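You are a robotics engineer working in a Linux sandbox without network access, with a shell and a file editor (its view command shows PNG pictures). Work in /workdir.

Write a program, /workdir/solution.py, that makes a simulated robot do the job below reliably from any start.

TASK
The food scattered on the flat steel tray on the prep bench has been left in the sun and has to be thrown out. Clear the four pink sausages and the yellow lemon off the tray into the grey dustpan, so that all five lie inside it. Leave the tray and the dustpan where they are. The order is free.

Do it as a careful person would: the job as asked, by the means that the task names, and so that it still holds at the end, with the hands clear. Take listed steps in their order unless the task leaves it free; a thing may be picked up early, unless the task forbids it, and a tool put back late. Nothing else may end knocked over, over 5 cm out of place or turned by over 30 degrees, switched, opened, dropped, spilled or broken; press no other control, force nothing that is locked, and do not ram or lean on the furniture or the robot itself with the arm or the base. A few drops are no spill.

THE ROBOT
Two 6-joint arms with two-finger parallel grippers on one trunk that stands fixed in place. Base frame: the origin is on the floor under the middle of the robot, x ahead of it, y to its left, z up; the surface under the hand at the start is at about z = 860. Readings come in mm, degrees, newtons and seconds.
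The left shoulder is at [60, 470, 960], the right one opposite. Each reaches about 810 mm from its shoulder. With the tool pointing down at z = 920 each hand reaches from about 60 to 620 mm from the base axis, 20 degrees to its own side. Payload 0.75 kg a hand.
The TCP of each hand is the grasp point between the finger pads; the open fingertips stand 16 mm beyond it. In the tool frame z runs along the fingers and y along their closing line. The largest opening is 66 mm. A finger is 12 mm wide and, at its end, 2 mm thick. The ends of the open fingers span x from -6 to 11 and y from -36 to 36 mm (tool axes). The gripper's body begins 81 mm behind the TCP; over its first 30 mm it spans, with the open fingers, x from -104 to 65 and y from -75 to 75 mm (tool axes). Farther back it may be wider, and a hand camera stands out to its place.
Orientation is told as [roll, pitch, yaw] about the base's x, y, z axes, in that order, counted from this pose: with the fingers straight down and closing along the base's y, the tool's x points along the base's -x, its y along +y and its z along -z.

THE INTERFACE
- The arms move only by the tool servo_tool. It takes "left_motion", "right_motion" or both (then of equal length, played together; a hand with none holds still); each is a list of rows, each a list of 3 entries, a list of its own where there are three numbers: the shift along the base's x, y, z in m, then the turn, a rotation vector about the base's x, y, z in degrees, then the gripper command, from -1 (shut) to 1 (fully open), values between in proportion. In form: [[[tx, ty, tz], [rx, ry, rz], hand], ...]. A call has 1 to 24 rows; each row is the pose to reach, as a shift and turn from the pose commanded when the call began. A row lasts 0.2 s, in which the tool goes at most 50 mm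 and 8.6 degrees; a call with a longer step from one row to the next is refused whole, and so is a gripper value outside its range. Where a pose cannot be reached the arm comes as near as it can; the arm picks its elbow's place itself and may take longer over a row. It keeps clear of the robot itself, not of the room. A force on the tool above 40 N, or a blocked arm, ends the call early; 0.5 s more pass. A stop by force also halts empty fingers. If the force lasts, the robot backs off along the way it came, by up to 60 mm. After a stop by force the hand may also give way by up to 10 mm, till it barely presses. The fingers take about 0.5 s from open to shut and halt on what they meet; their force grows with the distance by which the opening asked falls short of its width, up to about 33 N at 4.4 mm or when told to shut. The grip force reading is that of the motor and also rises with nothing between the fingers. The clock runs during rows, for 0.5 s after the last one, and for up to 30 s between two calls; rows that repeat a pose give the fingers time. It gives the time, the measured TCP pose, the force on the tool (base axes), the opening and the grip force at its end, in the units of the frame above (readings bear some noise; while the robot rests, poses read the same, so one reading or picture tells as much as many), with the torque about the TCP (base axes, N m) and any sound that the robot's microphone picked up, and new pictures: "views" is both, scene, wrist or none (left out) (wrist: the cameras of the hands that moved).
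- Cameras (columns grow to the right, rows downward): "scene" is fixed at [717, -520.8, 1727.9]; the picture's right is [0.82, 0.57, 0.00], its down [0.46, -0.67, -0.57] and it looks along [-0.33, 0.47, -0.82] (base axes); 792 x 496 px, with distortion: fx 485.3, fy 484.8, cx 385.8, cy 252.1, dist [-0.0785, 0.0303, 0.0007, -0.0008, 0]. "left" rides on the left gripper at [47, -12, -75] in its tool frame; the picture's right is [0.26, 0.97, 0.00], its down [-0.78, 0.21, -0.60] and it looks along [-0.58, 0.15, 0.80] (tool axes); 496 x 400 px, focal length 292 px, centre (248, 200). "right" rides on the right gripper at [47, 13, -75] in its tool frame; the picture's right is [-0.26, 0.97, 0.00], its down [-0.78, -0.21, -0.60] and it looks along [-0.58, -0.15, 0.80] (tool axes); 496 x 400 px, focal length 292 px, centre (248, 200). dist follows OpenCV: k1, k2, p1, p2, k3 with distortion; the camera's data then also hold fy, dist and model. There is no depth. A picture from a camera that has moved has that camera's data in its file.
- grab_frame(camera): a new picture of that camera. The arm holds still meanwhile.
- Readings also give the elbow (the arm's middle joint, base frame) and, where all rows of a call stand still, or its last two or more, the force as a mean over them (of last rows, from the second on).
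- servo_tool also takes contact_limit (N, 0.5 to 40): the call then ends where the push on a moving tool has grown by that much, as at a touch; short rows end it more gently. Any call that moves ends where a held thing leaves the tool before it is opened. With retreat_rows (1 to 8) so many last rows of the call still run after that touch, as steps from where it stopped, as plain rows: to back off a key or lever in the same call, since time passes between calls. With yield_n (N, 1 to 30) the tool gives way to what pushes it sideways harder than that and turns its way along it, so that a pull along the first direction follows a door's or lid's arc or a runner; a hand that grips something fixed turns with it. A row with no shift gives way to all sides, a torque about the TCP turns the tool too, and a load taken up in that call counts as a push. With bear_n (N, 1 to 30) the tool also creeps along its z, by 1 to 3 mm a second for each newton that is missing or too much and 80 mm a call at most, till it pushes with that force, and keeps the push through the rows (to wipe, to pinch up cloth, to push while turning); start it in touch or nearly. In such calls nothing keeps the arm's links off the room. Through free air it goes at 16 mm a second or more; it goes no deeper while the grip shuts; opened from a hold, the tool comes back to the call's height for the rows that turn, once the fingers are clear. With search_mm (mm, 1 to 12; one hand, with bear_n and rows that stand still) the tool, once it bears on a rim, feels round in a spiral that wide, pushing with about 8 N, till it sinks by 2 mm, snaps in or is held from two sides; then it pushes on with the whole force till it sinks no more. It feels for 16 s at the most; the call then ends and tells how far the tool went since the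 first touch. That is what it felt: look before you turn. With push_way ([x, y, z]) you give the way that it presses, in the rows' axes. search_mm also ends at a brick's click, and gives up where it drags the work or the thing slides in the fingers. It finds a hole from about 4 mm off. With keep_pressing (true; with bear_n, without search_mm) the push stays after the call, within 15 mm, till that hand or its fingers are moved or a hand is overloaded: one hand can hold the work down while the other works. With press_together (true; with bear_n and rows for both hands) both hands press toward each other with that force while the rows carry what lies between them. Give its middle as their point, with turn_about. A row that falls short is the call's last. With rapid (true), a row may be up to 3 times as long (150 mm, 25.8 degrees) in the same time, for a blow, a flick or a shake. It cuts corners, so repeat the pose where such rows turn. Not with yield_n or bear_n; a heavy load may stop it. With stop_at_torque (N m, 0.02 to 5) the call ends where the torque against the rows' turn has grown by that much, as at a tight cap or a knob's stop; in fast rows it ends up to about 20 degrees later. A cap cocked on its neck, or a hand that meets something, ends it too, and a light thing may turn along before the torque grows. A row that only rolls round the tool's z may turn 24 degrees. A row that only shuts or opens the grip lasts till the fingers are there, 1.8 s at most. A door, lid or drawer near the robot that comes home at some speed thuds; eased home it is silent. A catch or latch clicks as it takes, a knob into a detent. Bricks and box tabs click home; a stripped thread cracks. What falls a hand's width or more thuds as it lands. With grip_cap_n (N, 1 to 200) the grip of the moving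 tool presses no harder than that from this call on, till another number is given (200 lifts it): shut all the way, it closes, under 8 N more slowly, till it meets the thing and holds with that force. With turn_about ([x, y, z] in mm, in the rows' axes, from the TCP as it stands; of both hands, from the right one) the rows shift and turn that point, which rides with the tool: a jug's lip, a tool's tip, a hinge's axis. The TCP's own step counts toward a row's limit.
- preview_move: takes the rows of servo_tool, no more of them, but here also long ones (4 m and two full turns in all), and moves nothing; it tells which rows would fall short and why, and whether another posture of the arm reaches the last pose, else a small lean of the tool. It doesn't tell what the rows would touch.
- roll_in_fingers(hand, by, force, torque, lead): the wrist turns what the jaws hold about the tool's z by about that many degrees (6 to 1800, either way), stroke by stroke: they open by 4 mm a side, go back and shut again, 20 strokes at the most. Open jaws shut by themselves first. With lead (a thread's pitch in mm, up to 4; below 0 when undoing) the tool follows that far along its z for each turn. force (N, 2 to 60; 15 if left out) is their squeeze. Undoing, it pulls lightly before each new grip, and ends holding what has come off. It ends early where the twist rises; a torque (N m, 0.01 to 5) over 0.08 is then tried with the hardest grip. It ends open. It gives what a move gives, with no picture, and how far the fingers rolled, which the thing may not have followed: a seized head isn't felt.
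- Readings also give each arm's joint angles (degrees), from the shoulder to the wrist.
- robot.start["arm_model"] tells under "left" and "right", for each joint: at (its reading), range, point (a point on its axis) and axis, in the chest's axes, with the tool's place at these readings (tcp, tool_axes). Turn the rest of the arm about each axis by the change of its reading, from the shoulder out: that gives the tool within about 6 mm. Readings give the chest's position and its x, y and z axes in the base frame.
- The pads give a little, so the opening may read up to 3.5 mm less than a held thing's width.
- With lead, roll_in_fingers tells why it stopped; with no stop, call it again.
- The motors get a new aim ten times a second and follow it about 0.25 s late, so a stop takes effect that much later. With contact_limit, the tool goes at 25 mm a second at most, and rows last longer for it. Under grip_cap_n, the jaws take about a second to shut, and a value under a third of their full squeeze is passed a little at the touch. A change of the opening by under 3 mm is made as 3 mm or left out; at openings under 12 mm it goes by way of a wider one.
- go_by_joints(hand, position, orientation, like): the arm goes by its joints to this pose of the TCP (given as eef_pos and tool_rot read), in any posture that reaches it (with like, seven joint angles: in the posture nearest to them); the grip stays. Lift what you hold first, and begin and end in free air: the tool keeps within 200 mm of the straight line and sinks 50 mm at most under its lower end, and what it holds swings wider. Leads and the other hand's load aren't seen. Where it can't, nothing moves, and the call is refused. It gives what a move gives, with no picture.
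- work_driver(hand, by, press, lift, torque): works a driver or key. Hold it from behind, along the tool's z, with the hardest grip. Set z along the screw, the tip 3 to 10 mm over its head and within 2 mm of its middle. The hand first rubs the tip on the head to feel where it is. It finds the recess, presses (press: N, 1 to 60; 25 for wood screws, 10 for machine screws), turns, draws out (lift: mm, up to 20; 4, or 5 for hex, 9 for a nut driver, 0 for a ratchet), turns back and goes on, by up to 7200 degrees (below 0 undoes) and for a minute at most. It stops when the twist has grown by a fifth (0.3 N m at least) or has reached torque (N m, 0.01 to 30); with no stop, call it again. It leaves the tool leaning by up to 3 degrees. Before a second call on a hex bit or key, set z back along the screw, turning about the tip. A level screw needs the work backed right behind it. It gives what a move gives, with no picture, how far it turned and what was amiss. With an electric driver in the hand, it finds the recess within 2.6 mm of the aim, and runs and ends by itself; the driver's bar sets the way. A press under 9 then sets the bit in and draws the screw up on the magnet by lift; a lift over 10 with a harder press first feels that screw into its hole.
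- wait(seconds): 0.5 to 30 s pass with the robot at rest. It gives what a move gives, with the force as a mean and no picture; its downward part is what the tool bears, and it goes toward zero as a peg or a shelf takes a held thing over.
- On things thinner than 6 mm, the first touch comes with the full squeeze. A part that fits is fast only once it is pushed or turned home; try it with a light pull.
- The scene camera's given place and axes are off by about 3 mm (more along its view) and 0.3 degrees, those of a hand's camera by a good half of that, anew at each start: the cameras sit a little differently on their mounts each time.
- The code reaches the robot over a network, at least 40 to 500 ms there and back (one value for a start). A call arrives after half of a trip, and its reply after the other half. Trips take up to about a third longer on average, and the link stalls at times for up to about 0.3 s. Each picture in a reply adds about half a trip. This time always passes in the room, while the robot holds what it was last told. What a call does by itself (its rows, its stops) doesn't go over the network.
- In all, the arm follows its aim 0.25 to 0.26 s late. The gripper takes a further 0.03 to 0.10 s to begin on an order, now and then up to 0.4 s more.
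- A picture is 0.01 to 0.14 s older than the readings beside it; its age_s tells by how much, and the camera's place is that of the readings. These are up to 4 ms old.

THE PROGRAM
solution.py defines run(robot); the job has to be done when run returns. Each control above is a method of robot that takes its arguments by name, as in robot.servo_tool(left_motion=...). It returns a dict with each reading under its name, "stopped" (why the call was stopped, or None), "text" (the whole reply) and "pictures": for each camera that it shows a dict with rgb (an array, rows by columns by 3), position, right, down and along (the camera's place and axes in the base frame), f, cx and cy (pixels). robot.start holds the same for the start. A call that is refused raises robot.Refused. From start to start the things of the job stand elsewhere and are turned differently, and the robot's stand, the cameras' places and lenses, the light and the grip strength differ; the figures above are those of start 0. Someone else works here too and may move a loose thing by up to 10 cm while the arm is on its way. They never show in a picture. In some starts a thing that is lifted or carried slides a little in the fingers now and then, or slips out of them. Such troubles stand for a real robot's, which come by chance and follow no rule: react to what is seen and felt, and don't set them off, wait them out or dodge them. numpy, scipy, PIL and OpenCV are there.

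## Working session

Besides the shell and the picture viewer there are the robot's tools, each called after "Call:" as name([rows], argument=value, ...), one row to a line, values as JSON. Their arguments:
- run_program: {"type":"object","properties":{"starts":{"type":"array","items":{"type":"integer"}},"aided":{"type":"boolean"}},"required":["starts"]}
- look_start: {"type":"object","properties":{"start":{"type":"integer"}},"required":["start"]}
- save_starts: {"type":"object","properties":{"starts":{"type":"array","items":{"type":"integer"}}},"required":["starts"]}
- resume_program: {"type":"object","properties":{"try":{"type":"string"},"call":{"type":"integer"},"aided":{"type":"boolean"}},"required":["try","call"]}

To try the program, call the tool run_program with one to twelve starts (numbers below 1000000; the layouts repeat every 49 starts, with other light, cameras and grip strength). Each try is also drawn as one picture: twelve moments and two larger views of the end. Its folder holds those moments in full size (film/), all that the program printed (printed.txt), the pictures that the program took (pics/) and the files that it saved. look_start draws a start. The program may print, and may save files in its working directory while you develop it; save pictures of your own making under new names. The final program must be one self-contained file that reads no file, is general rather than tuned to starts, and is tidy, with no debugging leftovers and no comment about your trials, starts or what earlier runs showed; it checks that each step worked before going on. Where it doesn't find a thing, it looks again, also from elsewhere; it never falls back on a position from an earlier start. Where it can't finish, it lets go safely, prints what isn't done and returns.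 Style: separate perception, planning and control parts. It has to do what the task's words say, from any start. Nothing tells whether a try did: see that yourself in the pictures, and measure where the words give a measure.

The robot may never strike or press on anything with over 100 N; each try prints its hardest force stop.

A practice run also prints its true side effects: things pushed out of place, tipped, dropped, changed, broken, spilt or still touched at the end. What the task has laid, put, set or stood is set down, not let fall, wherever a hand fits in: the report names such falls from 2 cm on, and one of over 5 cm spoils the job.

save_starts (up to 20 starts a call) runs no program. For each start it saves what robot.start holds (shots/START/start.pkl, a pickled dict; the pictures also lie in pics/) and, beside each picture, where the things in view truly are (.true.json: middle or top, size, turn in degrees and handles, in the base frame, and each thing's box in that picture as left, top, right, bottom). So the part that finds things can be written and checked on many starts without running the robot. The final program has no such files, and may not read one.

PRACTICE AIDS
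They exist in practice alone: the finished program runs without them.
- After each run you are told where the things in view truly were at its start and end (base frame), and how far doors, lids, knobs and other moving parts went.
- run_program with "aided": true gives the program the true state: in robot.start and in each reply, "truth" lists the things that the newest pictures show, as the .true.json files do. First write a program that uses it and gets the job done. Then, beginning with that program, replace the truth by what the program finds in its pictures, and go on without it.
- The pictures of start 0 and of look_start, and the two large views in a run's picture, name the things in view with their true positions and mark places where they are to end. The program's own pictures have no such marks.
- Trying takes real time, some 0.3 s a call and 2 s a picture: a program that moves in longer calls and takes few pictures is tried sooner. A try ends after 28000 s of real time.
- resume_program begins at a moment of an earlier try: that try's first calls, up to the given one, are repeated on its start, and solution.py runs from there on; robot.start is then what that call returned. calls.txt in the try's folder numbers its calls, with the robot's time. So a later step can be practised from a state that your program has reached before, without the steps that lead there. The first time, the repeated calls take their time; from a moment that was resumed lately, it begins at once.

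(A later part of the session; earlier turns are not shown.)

View /workdir/runs/033_start42/film.png

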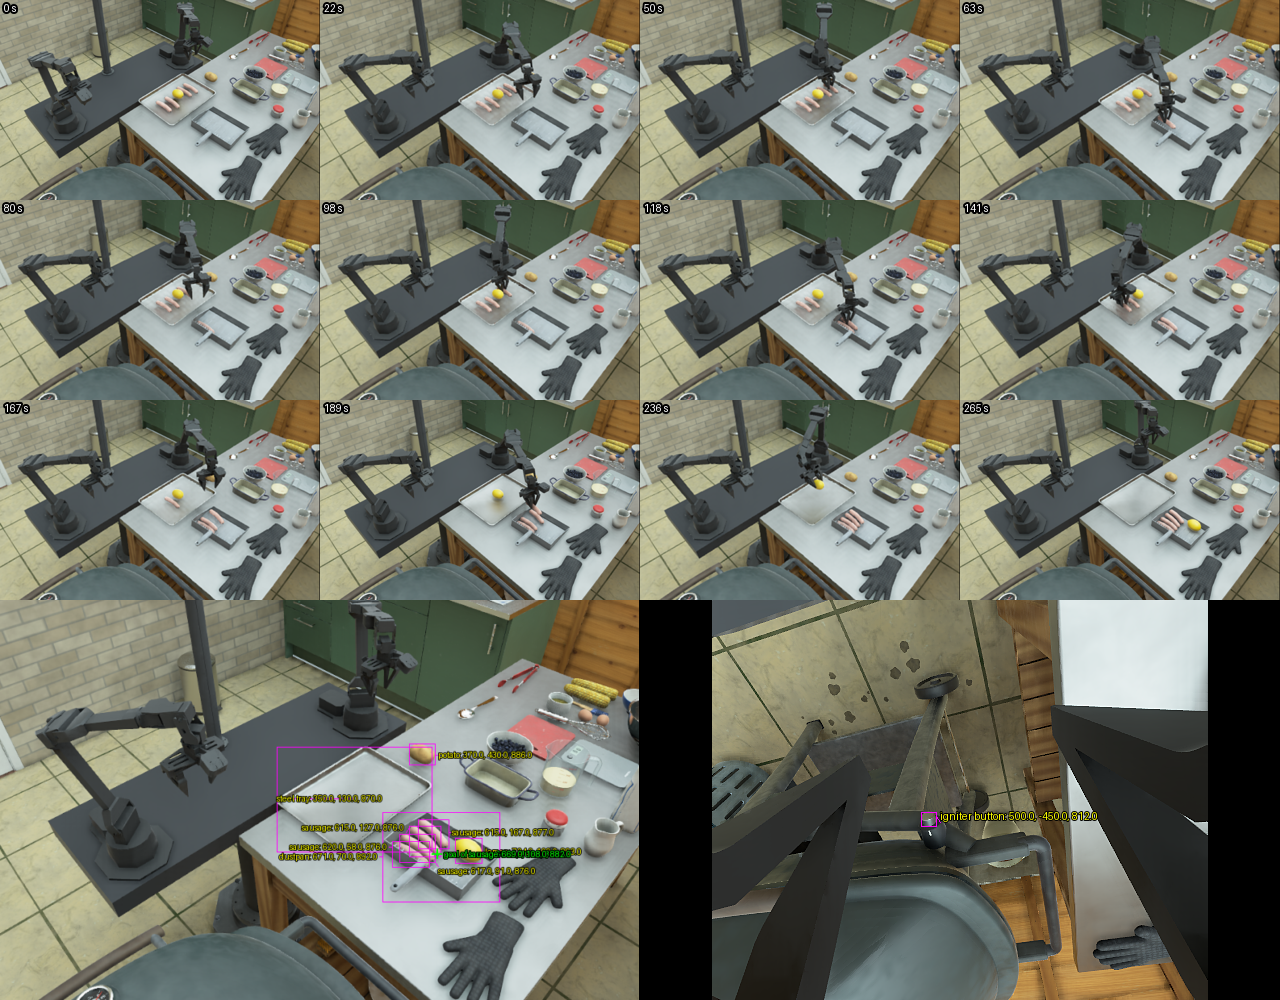

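```bash
cd /workdir/dev; cat > contact.py <<'E'
import sys,glob,cv2,numpy as np,os
def make(run,out,lo=0,hi=999,cols=12,w=200):
    ims=[]
    for f in sorted(glob.glob('/workdir/runs/%s/pics/*.png'%run)):
        n=os.path.basename(f)[:-4]
        k=int(n.split('_')[0])
        if not lo<=k<=hi: continue
        im=cv2.resize(cv2.imread(f),(w,int(w*0.8)),interpolation=cv2.INTER_AREA)
        cv2.putText(im,n,(3,14),0,0.5,(255,255,0),2);ims.append(im)
    while len(ims)%cols: ims.append(np.zeros_like(ims[0]))
    cv2.imwrite(out,np.vstack([np.hstack(ims[i:i+cols]) for i in range(0,len(ims),cols)]))
if __name__=='__main__':
    make(sys.argv[1],sys.argv[2])
E
python3 contact.py 032_start32 c32.png; python3 contact.py 032_start37 c37.png; python3 contact.py 033_start42 c42.png; sed -n 1425,1710p /workdir/solution.py
```

```text
# ================================================================ the job

PARKED = {hand: tool_pose([250, 330 * SIDE[hand], 1120]) for hand in HANDS}
SEARCH_SPOTS = [(x, y) for y in (-90, 90, -250, 250) for x in (340, 580)]
DRAWN_BACK = 380.0  # the x to which a hand retreats when it hides the dustpan
HELD_WIDTH = {SAUSAGE: (17.0, 26.5), LEMON: (46.0, 63.0)}
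GRIP_FORCE = 12.0  # N
MOST_STEPS = 24


def nearer_hand(spot):
    return "left" if spot[1] > 0 else "right"


def is_near(expected, pose):
    change = difference(expected, pose)
    return norm(change[:2]) < 12 and abs(change[5]) < 20


class Job:
    """Moves the food piece by piece, and looks after each step whether it has worked."""

    def __init__(self, robot):
        self.world = World(robot.start)
        self.arms, self.planner = Arms(robot, self.world), Planner(self.world)
        self.active = set(HANDS)
        self.world.observe(robot.start, "scene")

    # ---- getting about

    def rise(self, hand):
        """Lifts the hand clear of everything; tells whether nothing stopped it."""
        tool = self.world.tool(hand)
        clear = self.planner.raised(hand, tool)
        return clear[2, 3] < tool[2, 3] + 8 or self.arms.move(hand, clear, 80)

    def travel(self, hand, target, speed=170.0):
        """Goes to a pose in free air, with the other hand out of the way."""
        self.park(OTHER[hand])
        self.active.add(hand)
        tries = 1 if self.world.held(hand) else 2
        return any(self.rise(hand) and self.arms.move(hand, target, speed) for _ in range(tries))

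    def park(self, hand):
        if hand in self.active and self.rise(hand):
            self.arms.opening[hand] = OPEN
            if self.arms.move(hand, PARKED[hand], 200):
                self.active.remove(hand)

    # ---- looking

    def view(self, spot, hand=None, swing=0.0):
        """Looks at a spot from above; returns the things that the picture confirms."""
        hand = hand or nearer_hand(spot)
        self.travel(hand, lookout(hand, np.asarray(spot), swing=swing))
        return self.arms.look(hand)

    def overview(self):
        for hand in HANDS:
            self.park(hand)
        return self.arms.look("scene")

    def pan_middle(self):
        return (self.world.pose(self.world.pan) @ shift(40 * X))[:3, 3]

    def see_pan(self, hand):
        """Tells whether new pictures show the dustpan, if need be with this hand drawn back."""
        pan, tool = self.world.pan, self.world.tool(hand)
        if pan in self.arms.look("scene") + self.arms.look(hand):
            return True
        self.travel(hand, shift(min(DRAWN_BACK - tool[0, 3], 0) * X) @ tool, 110)
        return pan in self.arms.look("scene")

    def verify(self):
        """Has a hand's camera confirm the food that only the scene camera has shown."""
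        world = self.world
        for thing in world.food:
            if thing.known and not thing.verified:
                self.view(world.pose(thing)[:3, 3])
                if not thing.verified:
                    world.forget(thing)

    def search(self):
        """Looks for what is missing: where it was last seen, from afar, and then all over."""
        world = self.world
        self.verify()
        for thing in world.missing():
            if not thing.known and thing.last_pose is not None:
                self.view(thing.last_pose[:3, 3])
        if world.missing():
            self.overview()
            self.verify()
        for swing, spot in product((0, 25), SEARCH_SPOTS):
            if world.missing():
                self.view(spot, swing=swing * SIDE[nearer_hand(spot)])

    def survey(self):
        """Finds everything, and lets each hand take its bearings from a full view of the food."""
        world = self.world
        if world.missing():
            self.overview()
        for hand in HANDS:
            if world.food_middle() is not None:
                self.view(world.food_middle(), hand)
        self.search()
        if world.pan.known:
            self.view(self.pan_middle())

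    def inspect(self):
        """Tells whether new pictures show all the food in the dustpan."""
        seen = set()
        for hand in sorted(HANDS, key=lambda hand: hand not in self.active):
            if not seen.issuperset(self.world.food):
                seen.update(self.view(self.pan_middle(), hand))
        if not seen.issuperset(self.world.food):
            seen.update(self.overview())
        for thing in set(self.world.food) - seen:
            self.world.forget(thing)
        return all(map(self.planner.is_inside, self.world.food))

    # ---- handling

    def holds(self, thing):
        least, most = HELD_WIDTH[thing.shape]
        return least < self.arms.width(thing.holder) < most

    def approach(self, step):
        """Brings the fingers round a thing, looking on the way; tells whether they got there."""
        world, arms, hand, thing = self.world, self.arms, step.hand, step.thing
        planned, seen = level(world.pose(thing)), False
        if not self.travel(hand, self.planner.raised(hand, planned @ step.grip @ shift(-70 * Z))):
            return False
        for distance in (45, 22, 15, 8, 0, 0):
            world.loosen(thing, World.NUDGED[thing.shape])
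            seen |= thing in arms.look(hand)
            if distance < 45 and not seen:
                world.forget(thing)
            pose = level(world.pose(thing))
            if not (thing.known and world.pan.known and is_near(planned, pose)):
                return False
            aside, arms.opening[hand] = self.planner.entry(step, arms.opening[hand])
            target = pose @ step.grip @ shift([0, aside, -distance])
            if not arms.settle(hand, target, within=1.2 + distance / 12):
                return False
            if arms.bears(hand):
                return distance + (world.tool(hand) - target)[2, 3] < 5
        return True

    def pick(self, step):
        """Grasps a thing; tells whether the hand holds it."""
        world, arms, hand, thing = self.world, self.arms, step.hand, step.thing
        if self.approach(step):
            opening = arms.opening[hand]
            arms.grip(hand, 0, grip_cap_n=GRIP_FORCE)
            world.grasp(thing, hand)
            if self.holds(thing):
                arms.look(hand)
                return True
            arms.grip(hand, opening)
            world.forget(thing)
        self.planner.misses[thing] += 1
        self.withdraw(hand)
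        return False

    def withdraw(self, hand):
        self.rise(hand)
        self.arms.opening[hand] = OPEN

    def hover(self, step, effort):
        """Carries the held thing to above its place; tells whether it got there."""
        planner, hand = self.planner, step.hand
        if step.stand is None:
            planner.choose_place(step, effort)
        above = planner.raised(hand, planner.release_pose(step))
        return self.travel(hand, above, 110) and self.holds(step.thing)

    def aim(self, step):
        """Brings the held thing above a place that a new picture has confirmed."""
        world, hand = self.world, step.hand
        if not (self.rise(hand) and self.holds(step.thing)):
            return False
        self.arms.look(hand)
        if step.stand is not None:
            return self.hover(step, 0)
        if not ((world.pan.known or self.see_pan(hand)) and self.hover(step, 2)):
            return False
        expected = world.pose(world.pan)
        confirmed = self.see_pan(hand) and is_near(expected, world.pose(world.pan))
        return confirmed and self.hover(step, 0)

    def lower(self, step):
        """Lowers the held thing to its place, looking on the way; tells whether it got there."""
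        world, arms, hand = self.world, self.arms, step.hand
        planned = self.planner.release_pose(step)
        for height in (30, 8, 0):
            goal = self.planner.release_pose(step)
            if norm(difference(planned, goal)[:3]) > 10:
                return False
            target = lifted(hand, goal, height)
            if not (arms.settle(hand, target, within=1.5 + height / 15) and self.holds(step.thing)):
                return False
            if height:
                arms.look(hand)
            if step.stand is None and not world.pan.known:
                return False
        return True

    def let_go(self, thing):
        """Opens the fingers, after lowering a thing that is still high, and takes the hand away."""
        world, arms, hand = self.world, self.arms, thing.holder
        held, height = self.holds(thing), underside(thing.shape, world.pose(thing)) - TRAY_FLOOR
        if held and height > 22 and not arms.bears(hand):
            arms.move(hand, shift((5 - height) * Z) @ world.tool(hand), 40)
        for other in world.known():
            world.loosen(other, World.NUDGED[other.shape])
        world.put(thing, resting(thing.shape, world.pose(thing)), World.RELEASED[thing.shape])
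        if held:
            arms.grip(hand, RELEASE_WIDTH[thing.shape])
        else:
            world.forget(thing)
        self.withdraw(hand)

    def deliver(self, step):
        """Sets the held thing down at its place or, failing that, back where it came from."""
        world, hand, thing = self.world, step.hand, step.thing
        back = step._replace(stand=level(world.pose(thing)))
        for attempt in (step, step, step, step, back, back):
            if self.aim(attempt) and self.lower(attempt):
                break
            self.arms.grip(hand, 0)
            if not self.holds(thing):
                break
        spot = world.pose(thing)[:3, 3]
        self.let_go(thing)
        if thing not in self.view(spot, hand):
            world.forget(thing)

    # ---- the whole

    def work(self):
        """Tells whether all the food has been seen lying in the dustpan."""
        self.survey()
        for _ in range(MOST_STEPS):
            self.search()
            if not self.world.pan.known:
                return False
            if self.planner.outside():
                step = self.planner.next_step()
                if self.pick(step):
                    self.deliver(step)
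            elif self.world.missing():
                return False
            elif self.inspect():
                return True
        return False

    def finish(self):
        """Leaves the hands empty and clear of everything."""
        for hand in HANDS:
            for thing in self.world.held(hand):
                self.let_go(thing)
        for hand in HANDS:
            self.park(hand)

    def shortfall(self):
        """What isn't done, in words."""
        if not self.world.pan.known:
            return "the dustpan wasn't found."
        left = [thing.shape.name + ("" if thing.known else " (not found)")
                for thing in self.world.food if not self.planner.is_inside(thing)]
        if left:
            return "not seen in the dustpan: " + ", ".join(left) + "."
        return "the last check wasn't made."


def run(robot):
    job, done = Job(robot), False
    for stage in (job.work, job.finish):
        try:
            done = stage() or done
        except robot.Refused as refusal:
            print("The robot refused a call:", refusal)
    if done:
        print("The four sausages and the lemon lie in the dustpan.")
    else:
        print("Not done:", job.shortfall())
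```

View /workdir/dev/c32.png

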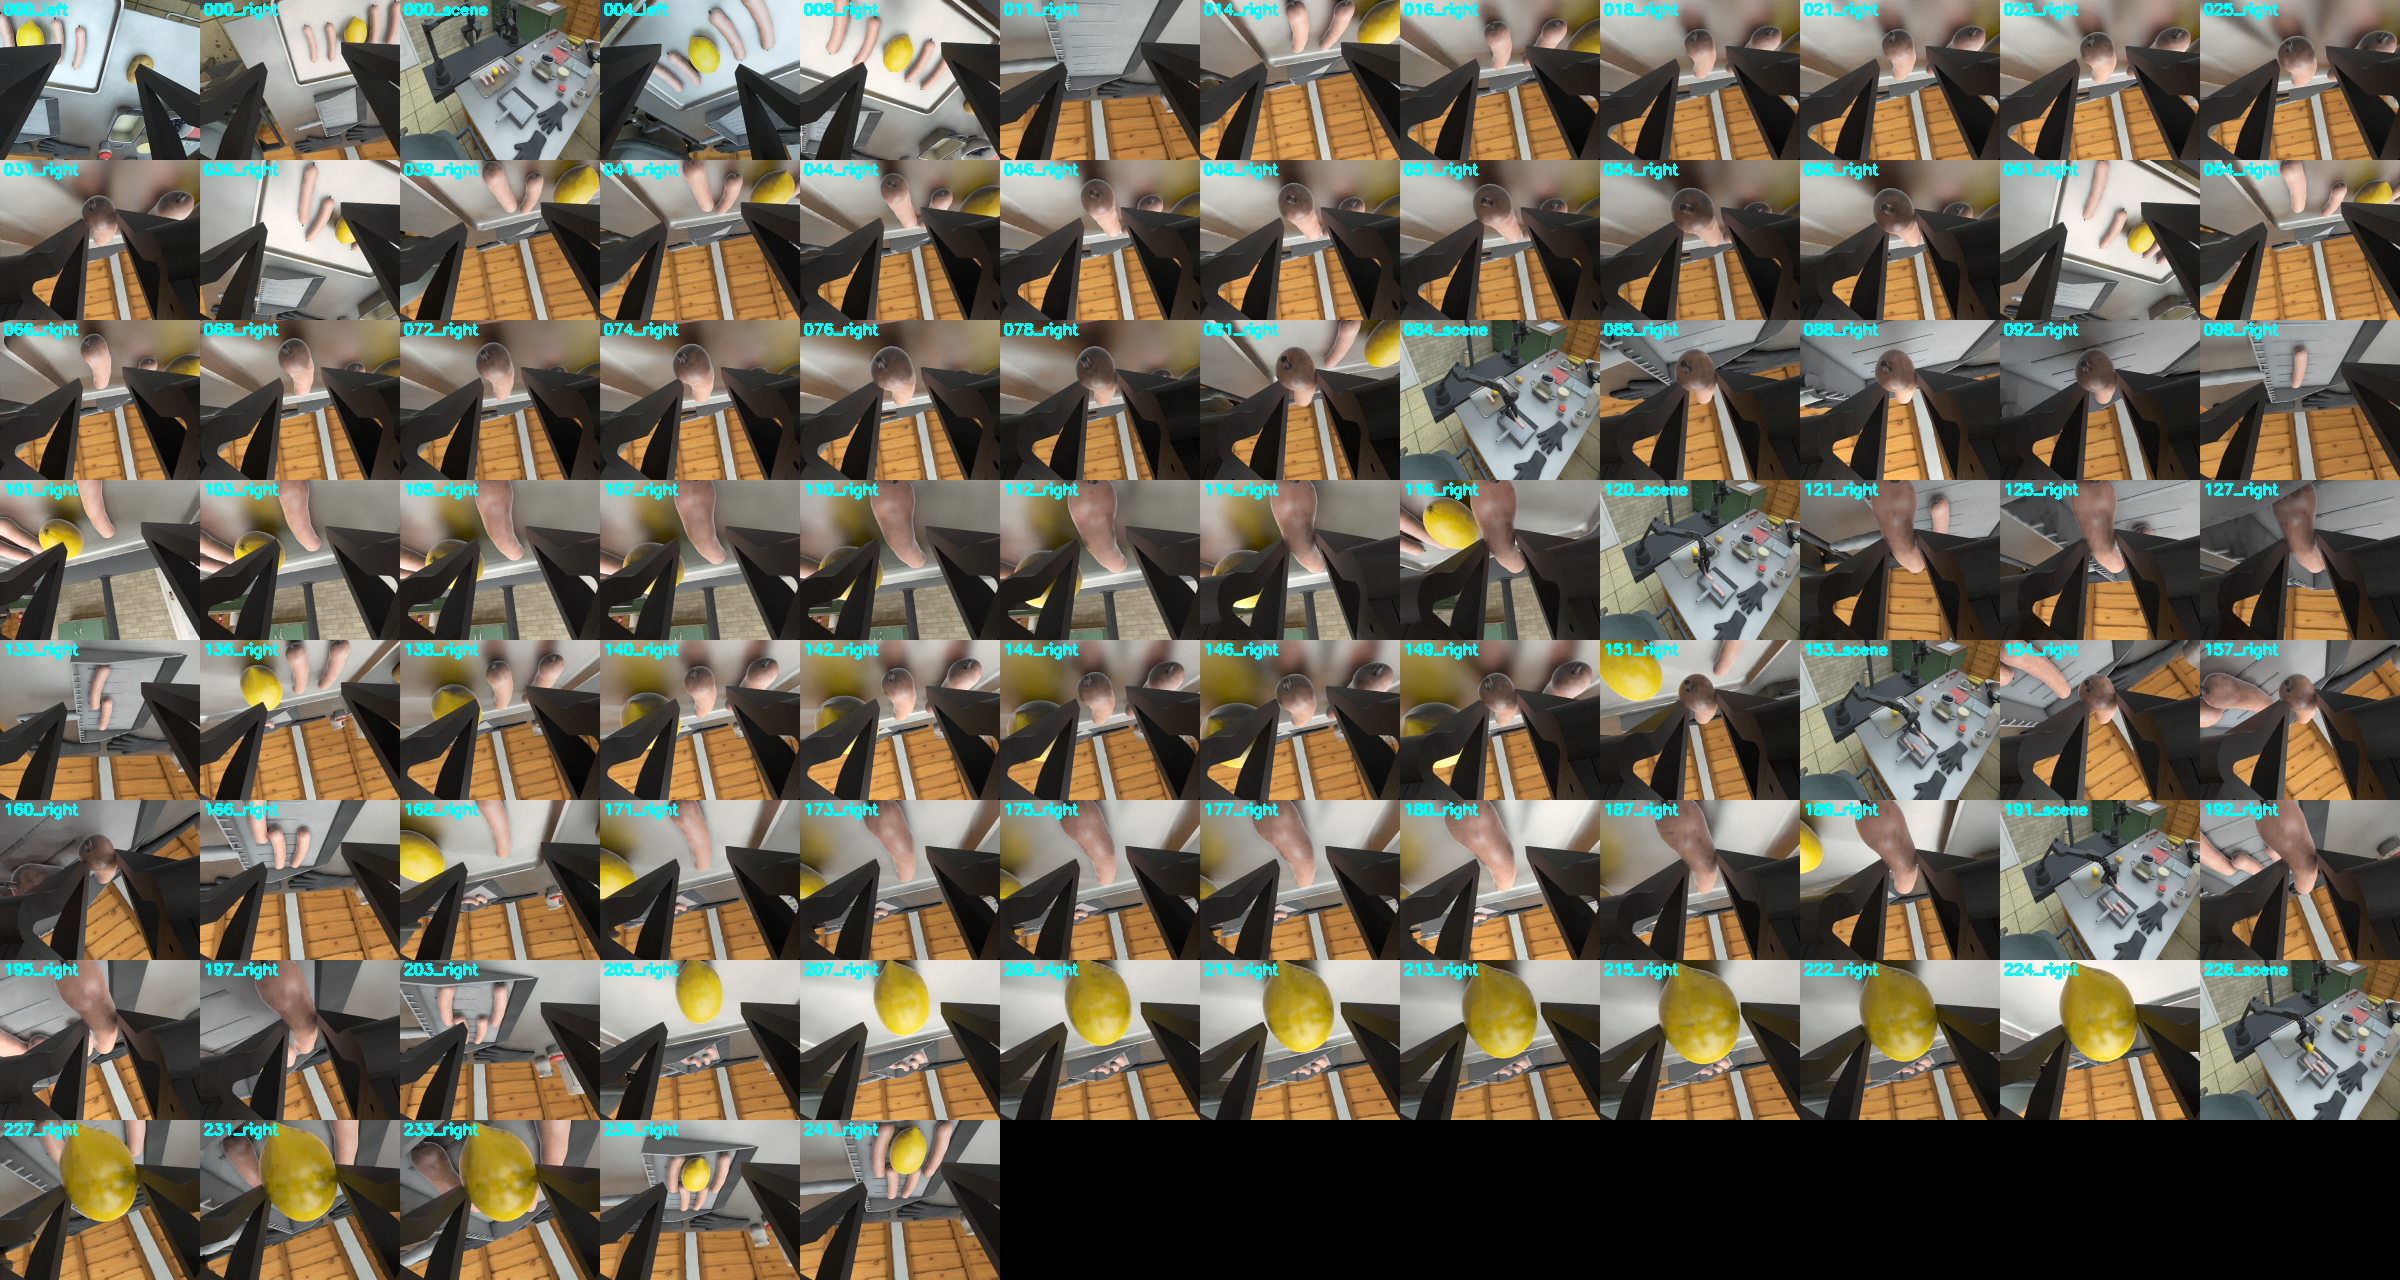

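```bash
cd /workdir/runs; for d in 032_start* 033_start*; do echo "$d pics=$(ls $d/pics/*.png | wc -l) $(ls $d/pics/*.png | sed 's/.*_\([a-z]\)[a-z]*\.png/\1/' | tr -d '\n')"; done
```

```text
032_start30 pics=72 lrslrrrrrrrrrrsrrrrrrrrrrrrsrrrrrrrrrrrrsrrrrrrrrrrrrsrrrrrrrrrrrrsrrrrr
032_start31 pics=72 lrslrrrrrrrrrrsrrrrrrrrrrrrsrrrrrrrrrrrrsrrrrrrrrrrrrsrrrrrrrrrrrrsrrrrr
032_start32 pics=89 lrslrrrrrrrrrrrrrrrrrrrrrrrrrrrsrrrrrrrrrrrrsrrrrrrrrrrrrsrrrrrrrrrrrrsrrrrrrrrrrrrsrrrrr
032_start33 pics=72 lrslrrrrrrrrrrsrrrrrrrrrrrrsrrrrrrrrrrrrsrrrrrrrrrrrrsrrrrrrrrrrrrsrrrrr
032_start34 pics=72 lrslrrrrrrrrrrsrrrrrrrrrrrrsrrrrrrrrrrrrsrrrrrrrrrrrrsrrrrrrrrrrrrsrrrrr
032_start35 pics=72 lrslrlllllllllsllllllllllllsllllllllllllsllllllllllllsllllllllllllslllll
032_start36 pics=73 lrslrlllllllllsllllllllllllslllllllllllllsllllllllllllsllllllllllllslllll
032_start37 pics=74 lrslrrrrrrrrrrsrrrrrrrrrrrrsrrrrrrrrrrrrrrsrrrrrrrrrrrrsrrrrrrrrrrrrsrrrrr
032_start38 pics=73 lrsslrrllllllllsllllrrrrrrrrsrrrrrrrrrrrrsrrrrrrrrrrrrsrrrrrrrrrrrrsrrrrr
032_start39 pics=72 lrslrlllllllllsllllllllllllsllllllllllllsllllllllllllsllllllllllllslllll
033_start40 pics=72 lrslrrrlllllllsllllrrrrrrrrsrrrrllllllllsllllllllllllsllllrrrrrrrrsrrrrr
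033_start41 pics=72 lrslrlrrrrrrrrsrrrrllllllllsllllllllllllsllllllllllllsllllllllllllslllll
033_start42 pics=72 lrslrlllllllllsllllllllllllsllllllllllllsllllllllllllsllllllllllllslllll
033_start43 pics=72 lrslrrllllllllsllllrrrrrrrrsrrrrllllllllsllllllllllllsllllllllllllslllll
033_start44 pics=72 lrslrrrrrrrrrrsrrrrrrrrrrrrsrrrrrrrrrrrrsrrrrrrrrrrrrsrrrrrrrrrrrrsrrrrr
033_start45 pics=72 lrslrrllllllllsllllrrrrrrrrsrrrrllllllllsllllllllllllsllllllllllllslllll
033_start46 pics=74 lrslrrrrrrrrrrsrrrrrrrrrrrrsrrrrrrrrrrrrrrsrrrrrrrrrrrrsrrrrrrrrrrrrsrrrrr
033_start47 pics=75 lrslrrrrrrrrrrsrrrrrrrrrrrrrrrsrrrrrrrrrrrrsrrrrrrrrrrrrsrrrrrrrrrrrrsrrrrr
033_start48 pics=72 lrslrlllllllllsllllllllllllsllllllllllllsllllllllllllsllllllllllllslllll
```

View /workdir/dev/c37.png

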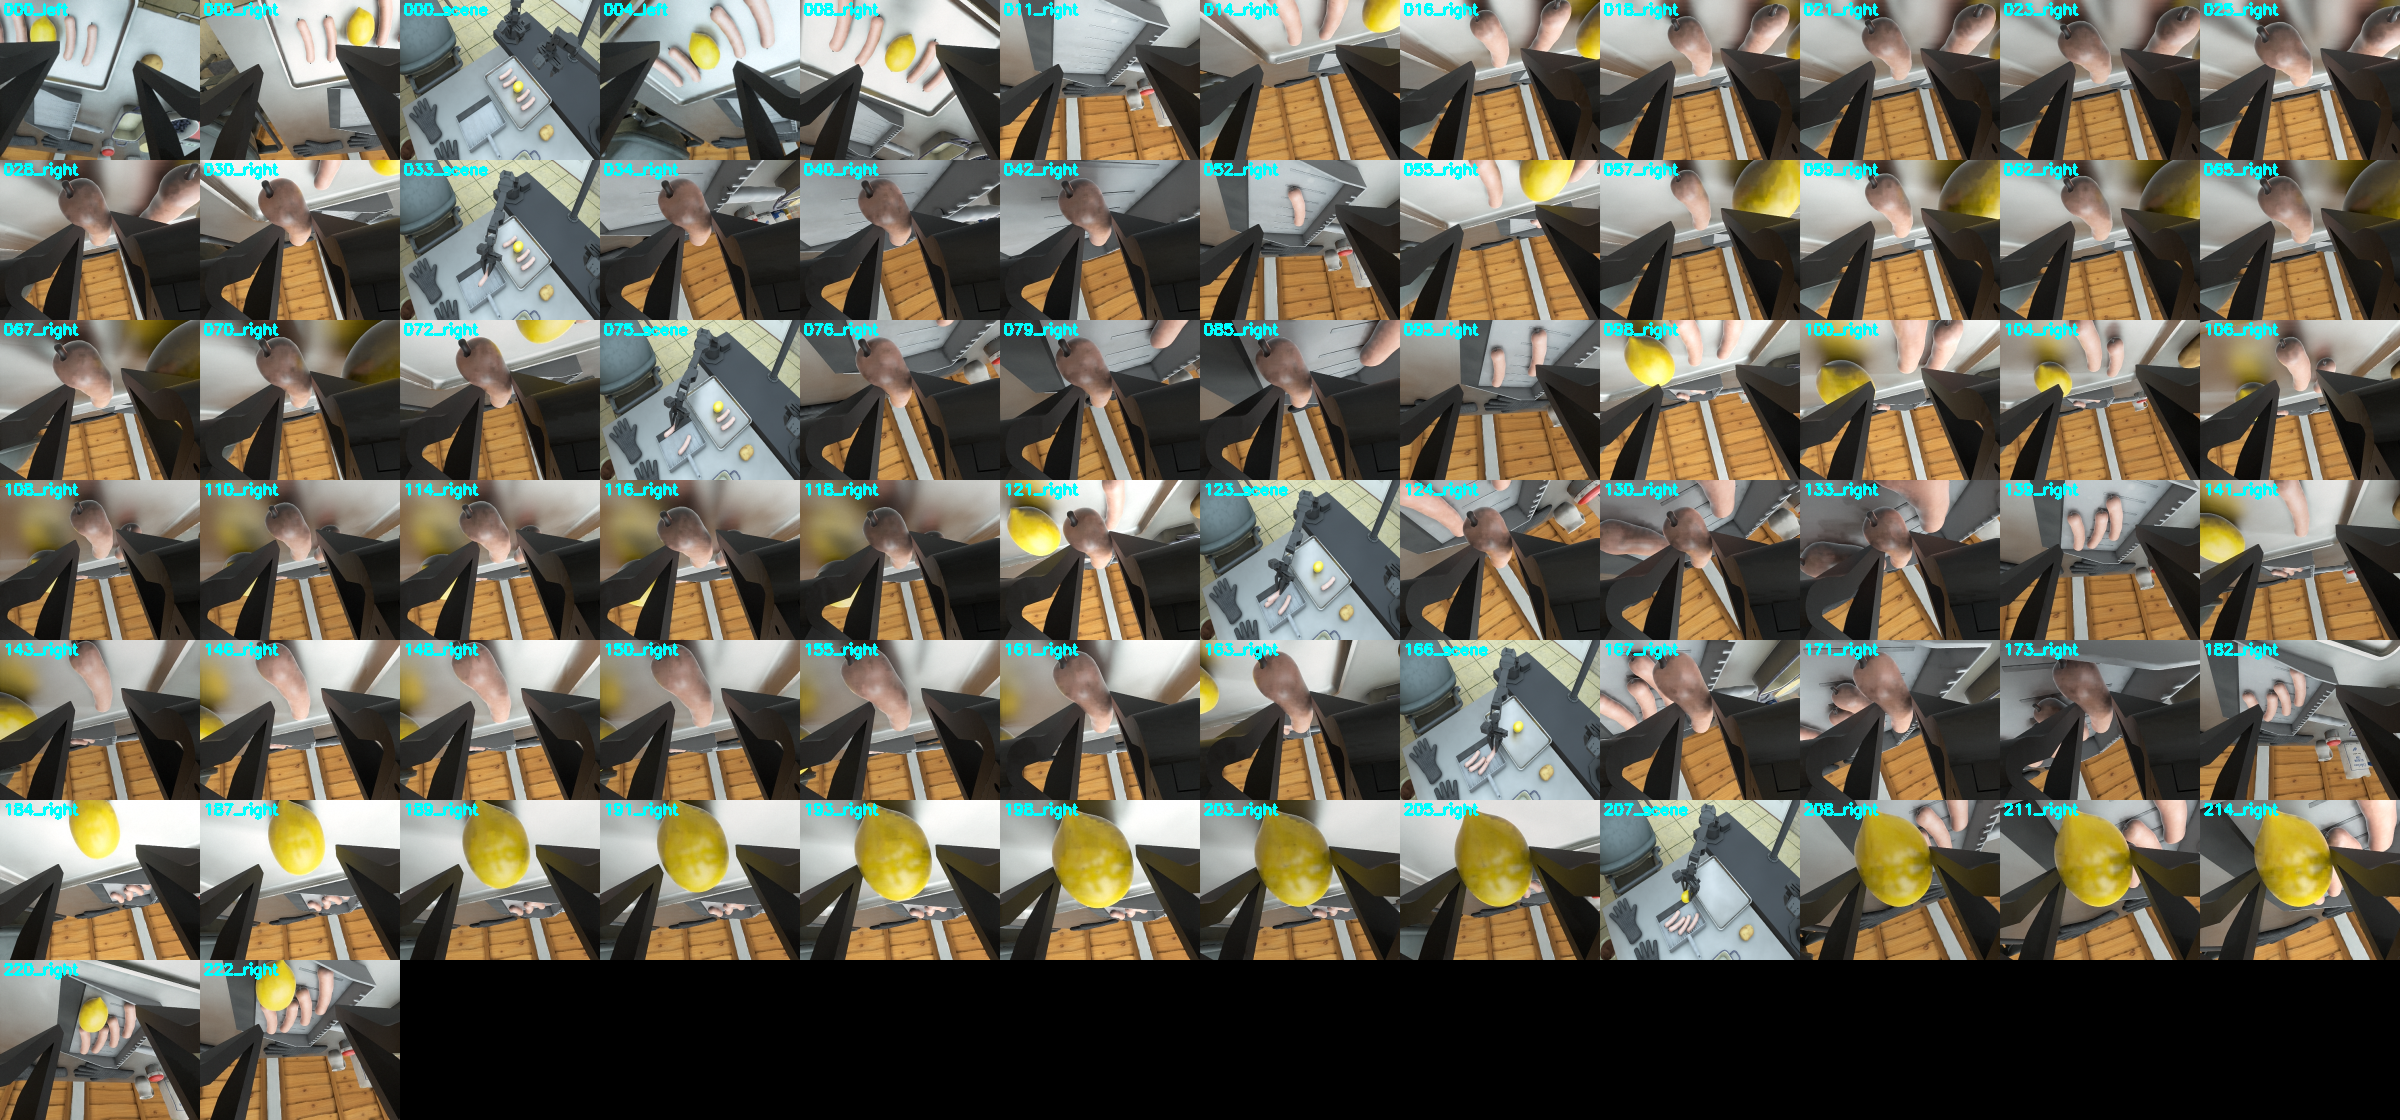

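```bash
cd /workdir/dev; python3 - <<'E'
import glob,cv2,numpy as np,os
rows=[]
for run,a in (('032_start36',31),('033_start46',31),('033_start47',18)):
    fs=sorted(glob.glob('/workdir/runs/%s/pics/*.png'%run))[a:a+12]
    ims=[]
    for f in fs:
        im=cv2.resize(cv2.imread(f),(210,168),interpolation=cv2.INTER_AREA)
        cv2.putText(im,run[-2:]+' '+os.path.basename(f)[:-4],(3,14),0,0.5,(255,255,0),2);ims.append(im)
    rows.append(np.hstack(ims))
cv2.imwrite('c3.png',np.vstack(rows))
E
cd /workdir; md5sum solution.py; grep -nE "open\(|imwrite|pickle|truth|np\.load|imread" solution.py; grep -n "^import\|^from\|^# ====" solution.py
```

```text
5f4444698d6bcfa96a82dd693d7b3b93  solution.py
6:from collections import Counter, namedtuple
7:from functools import partial
8:from itertools import product
10:import cv2
11:import numpy as np
12:from scipy.ndimage import map_coordinates
13:from scipy.spatial.transform import Rotation
15:# ================================================================ geometry
148:# ================================================================ shapes
325:# ================================================================ perception
923:# ================================================================ planning
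1316:# ================================================================ control
1425:# ================================================================ the job
```

View /workdir/dev/c3.png

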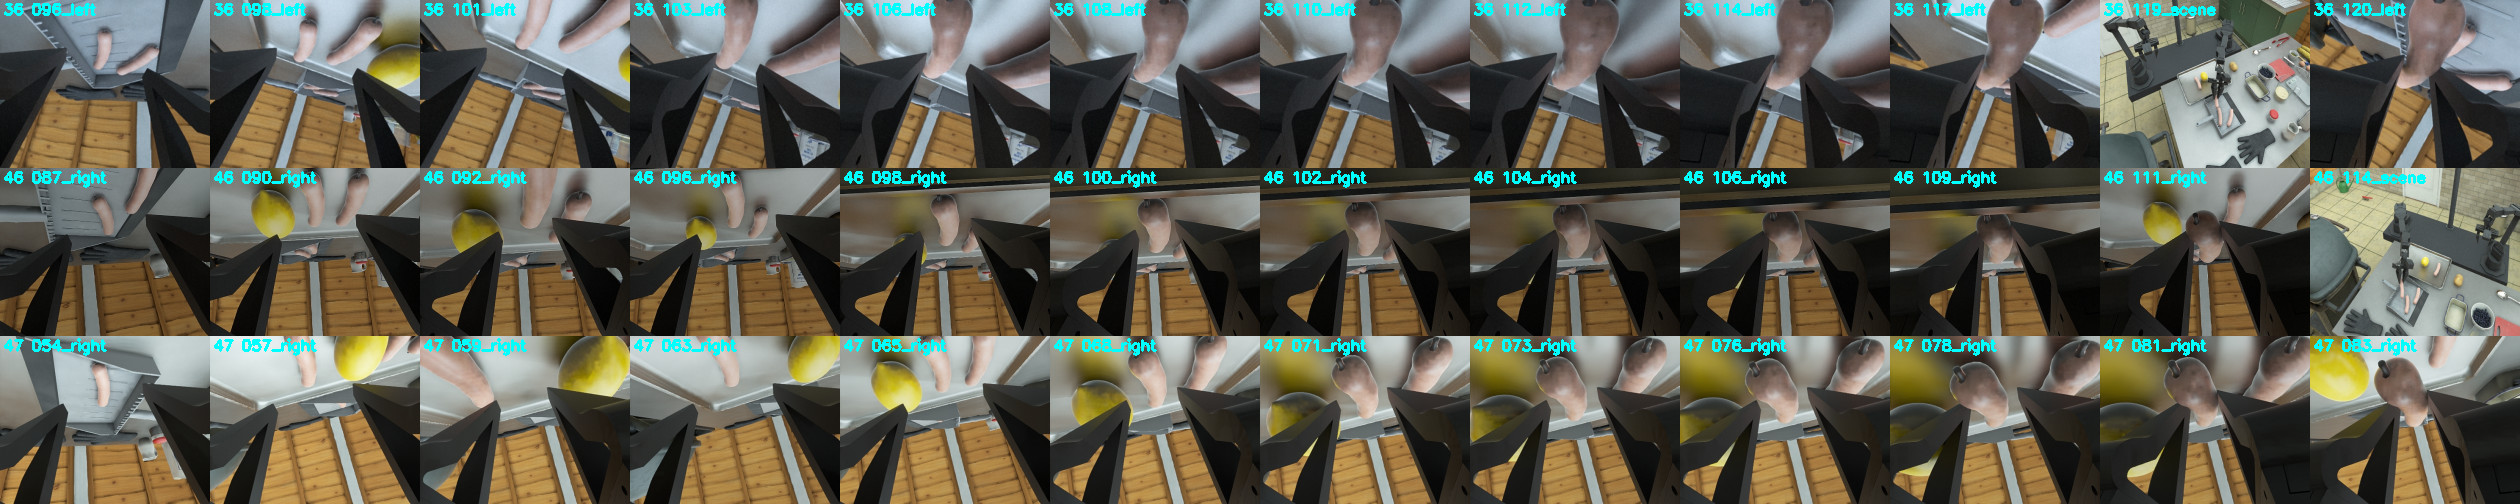

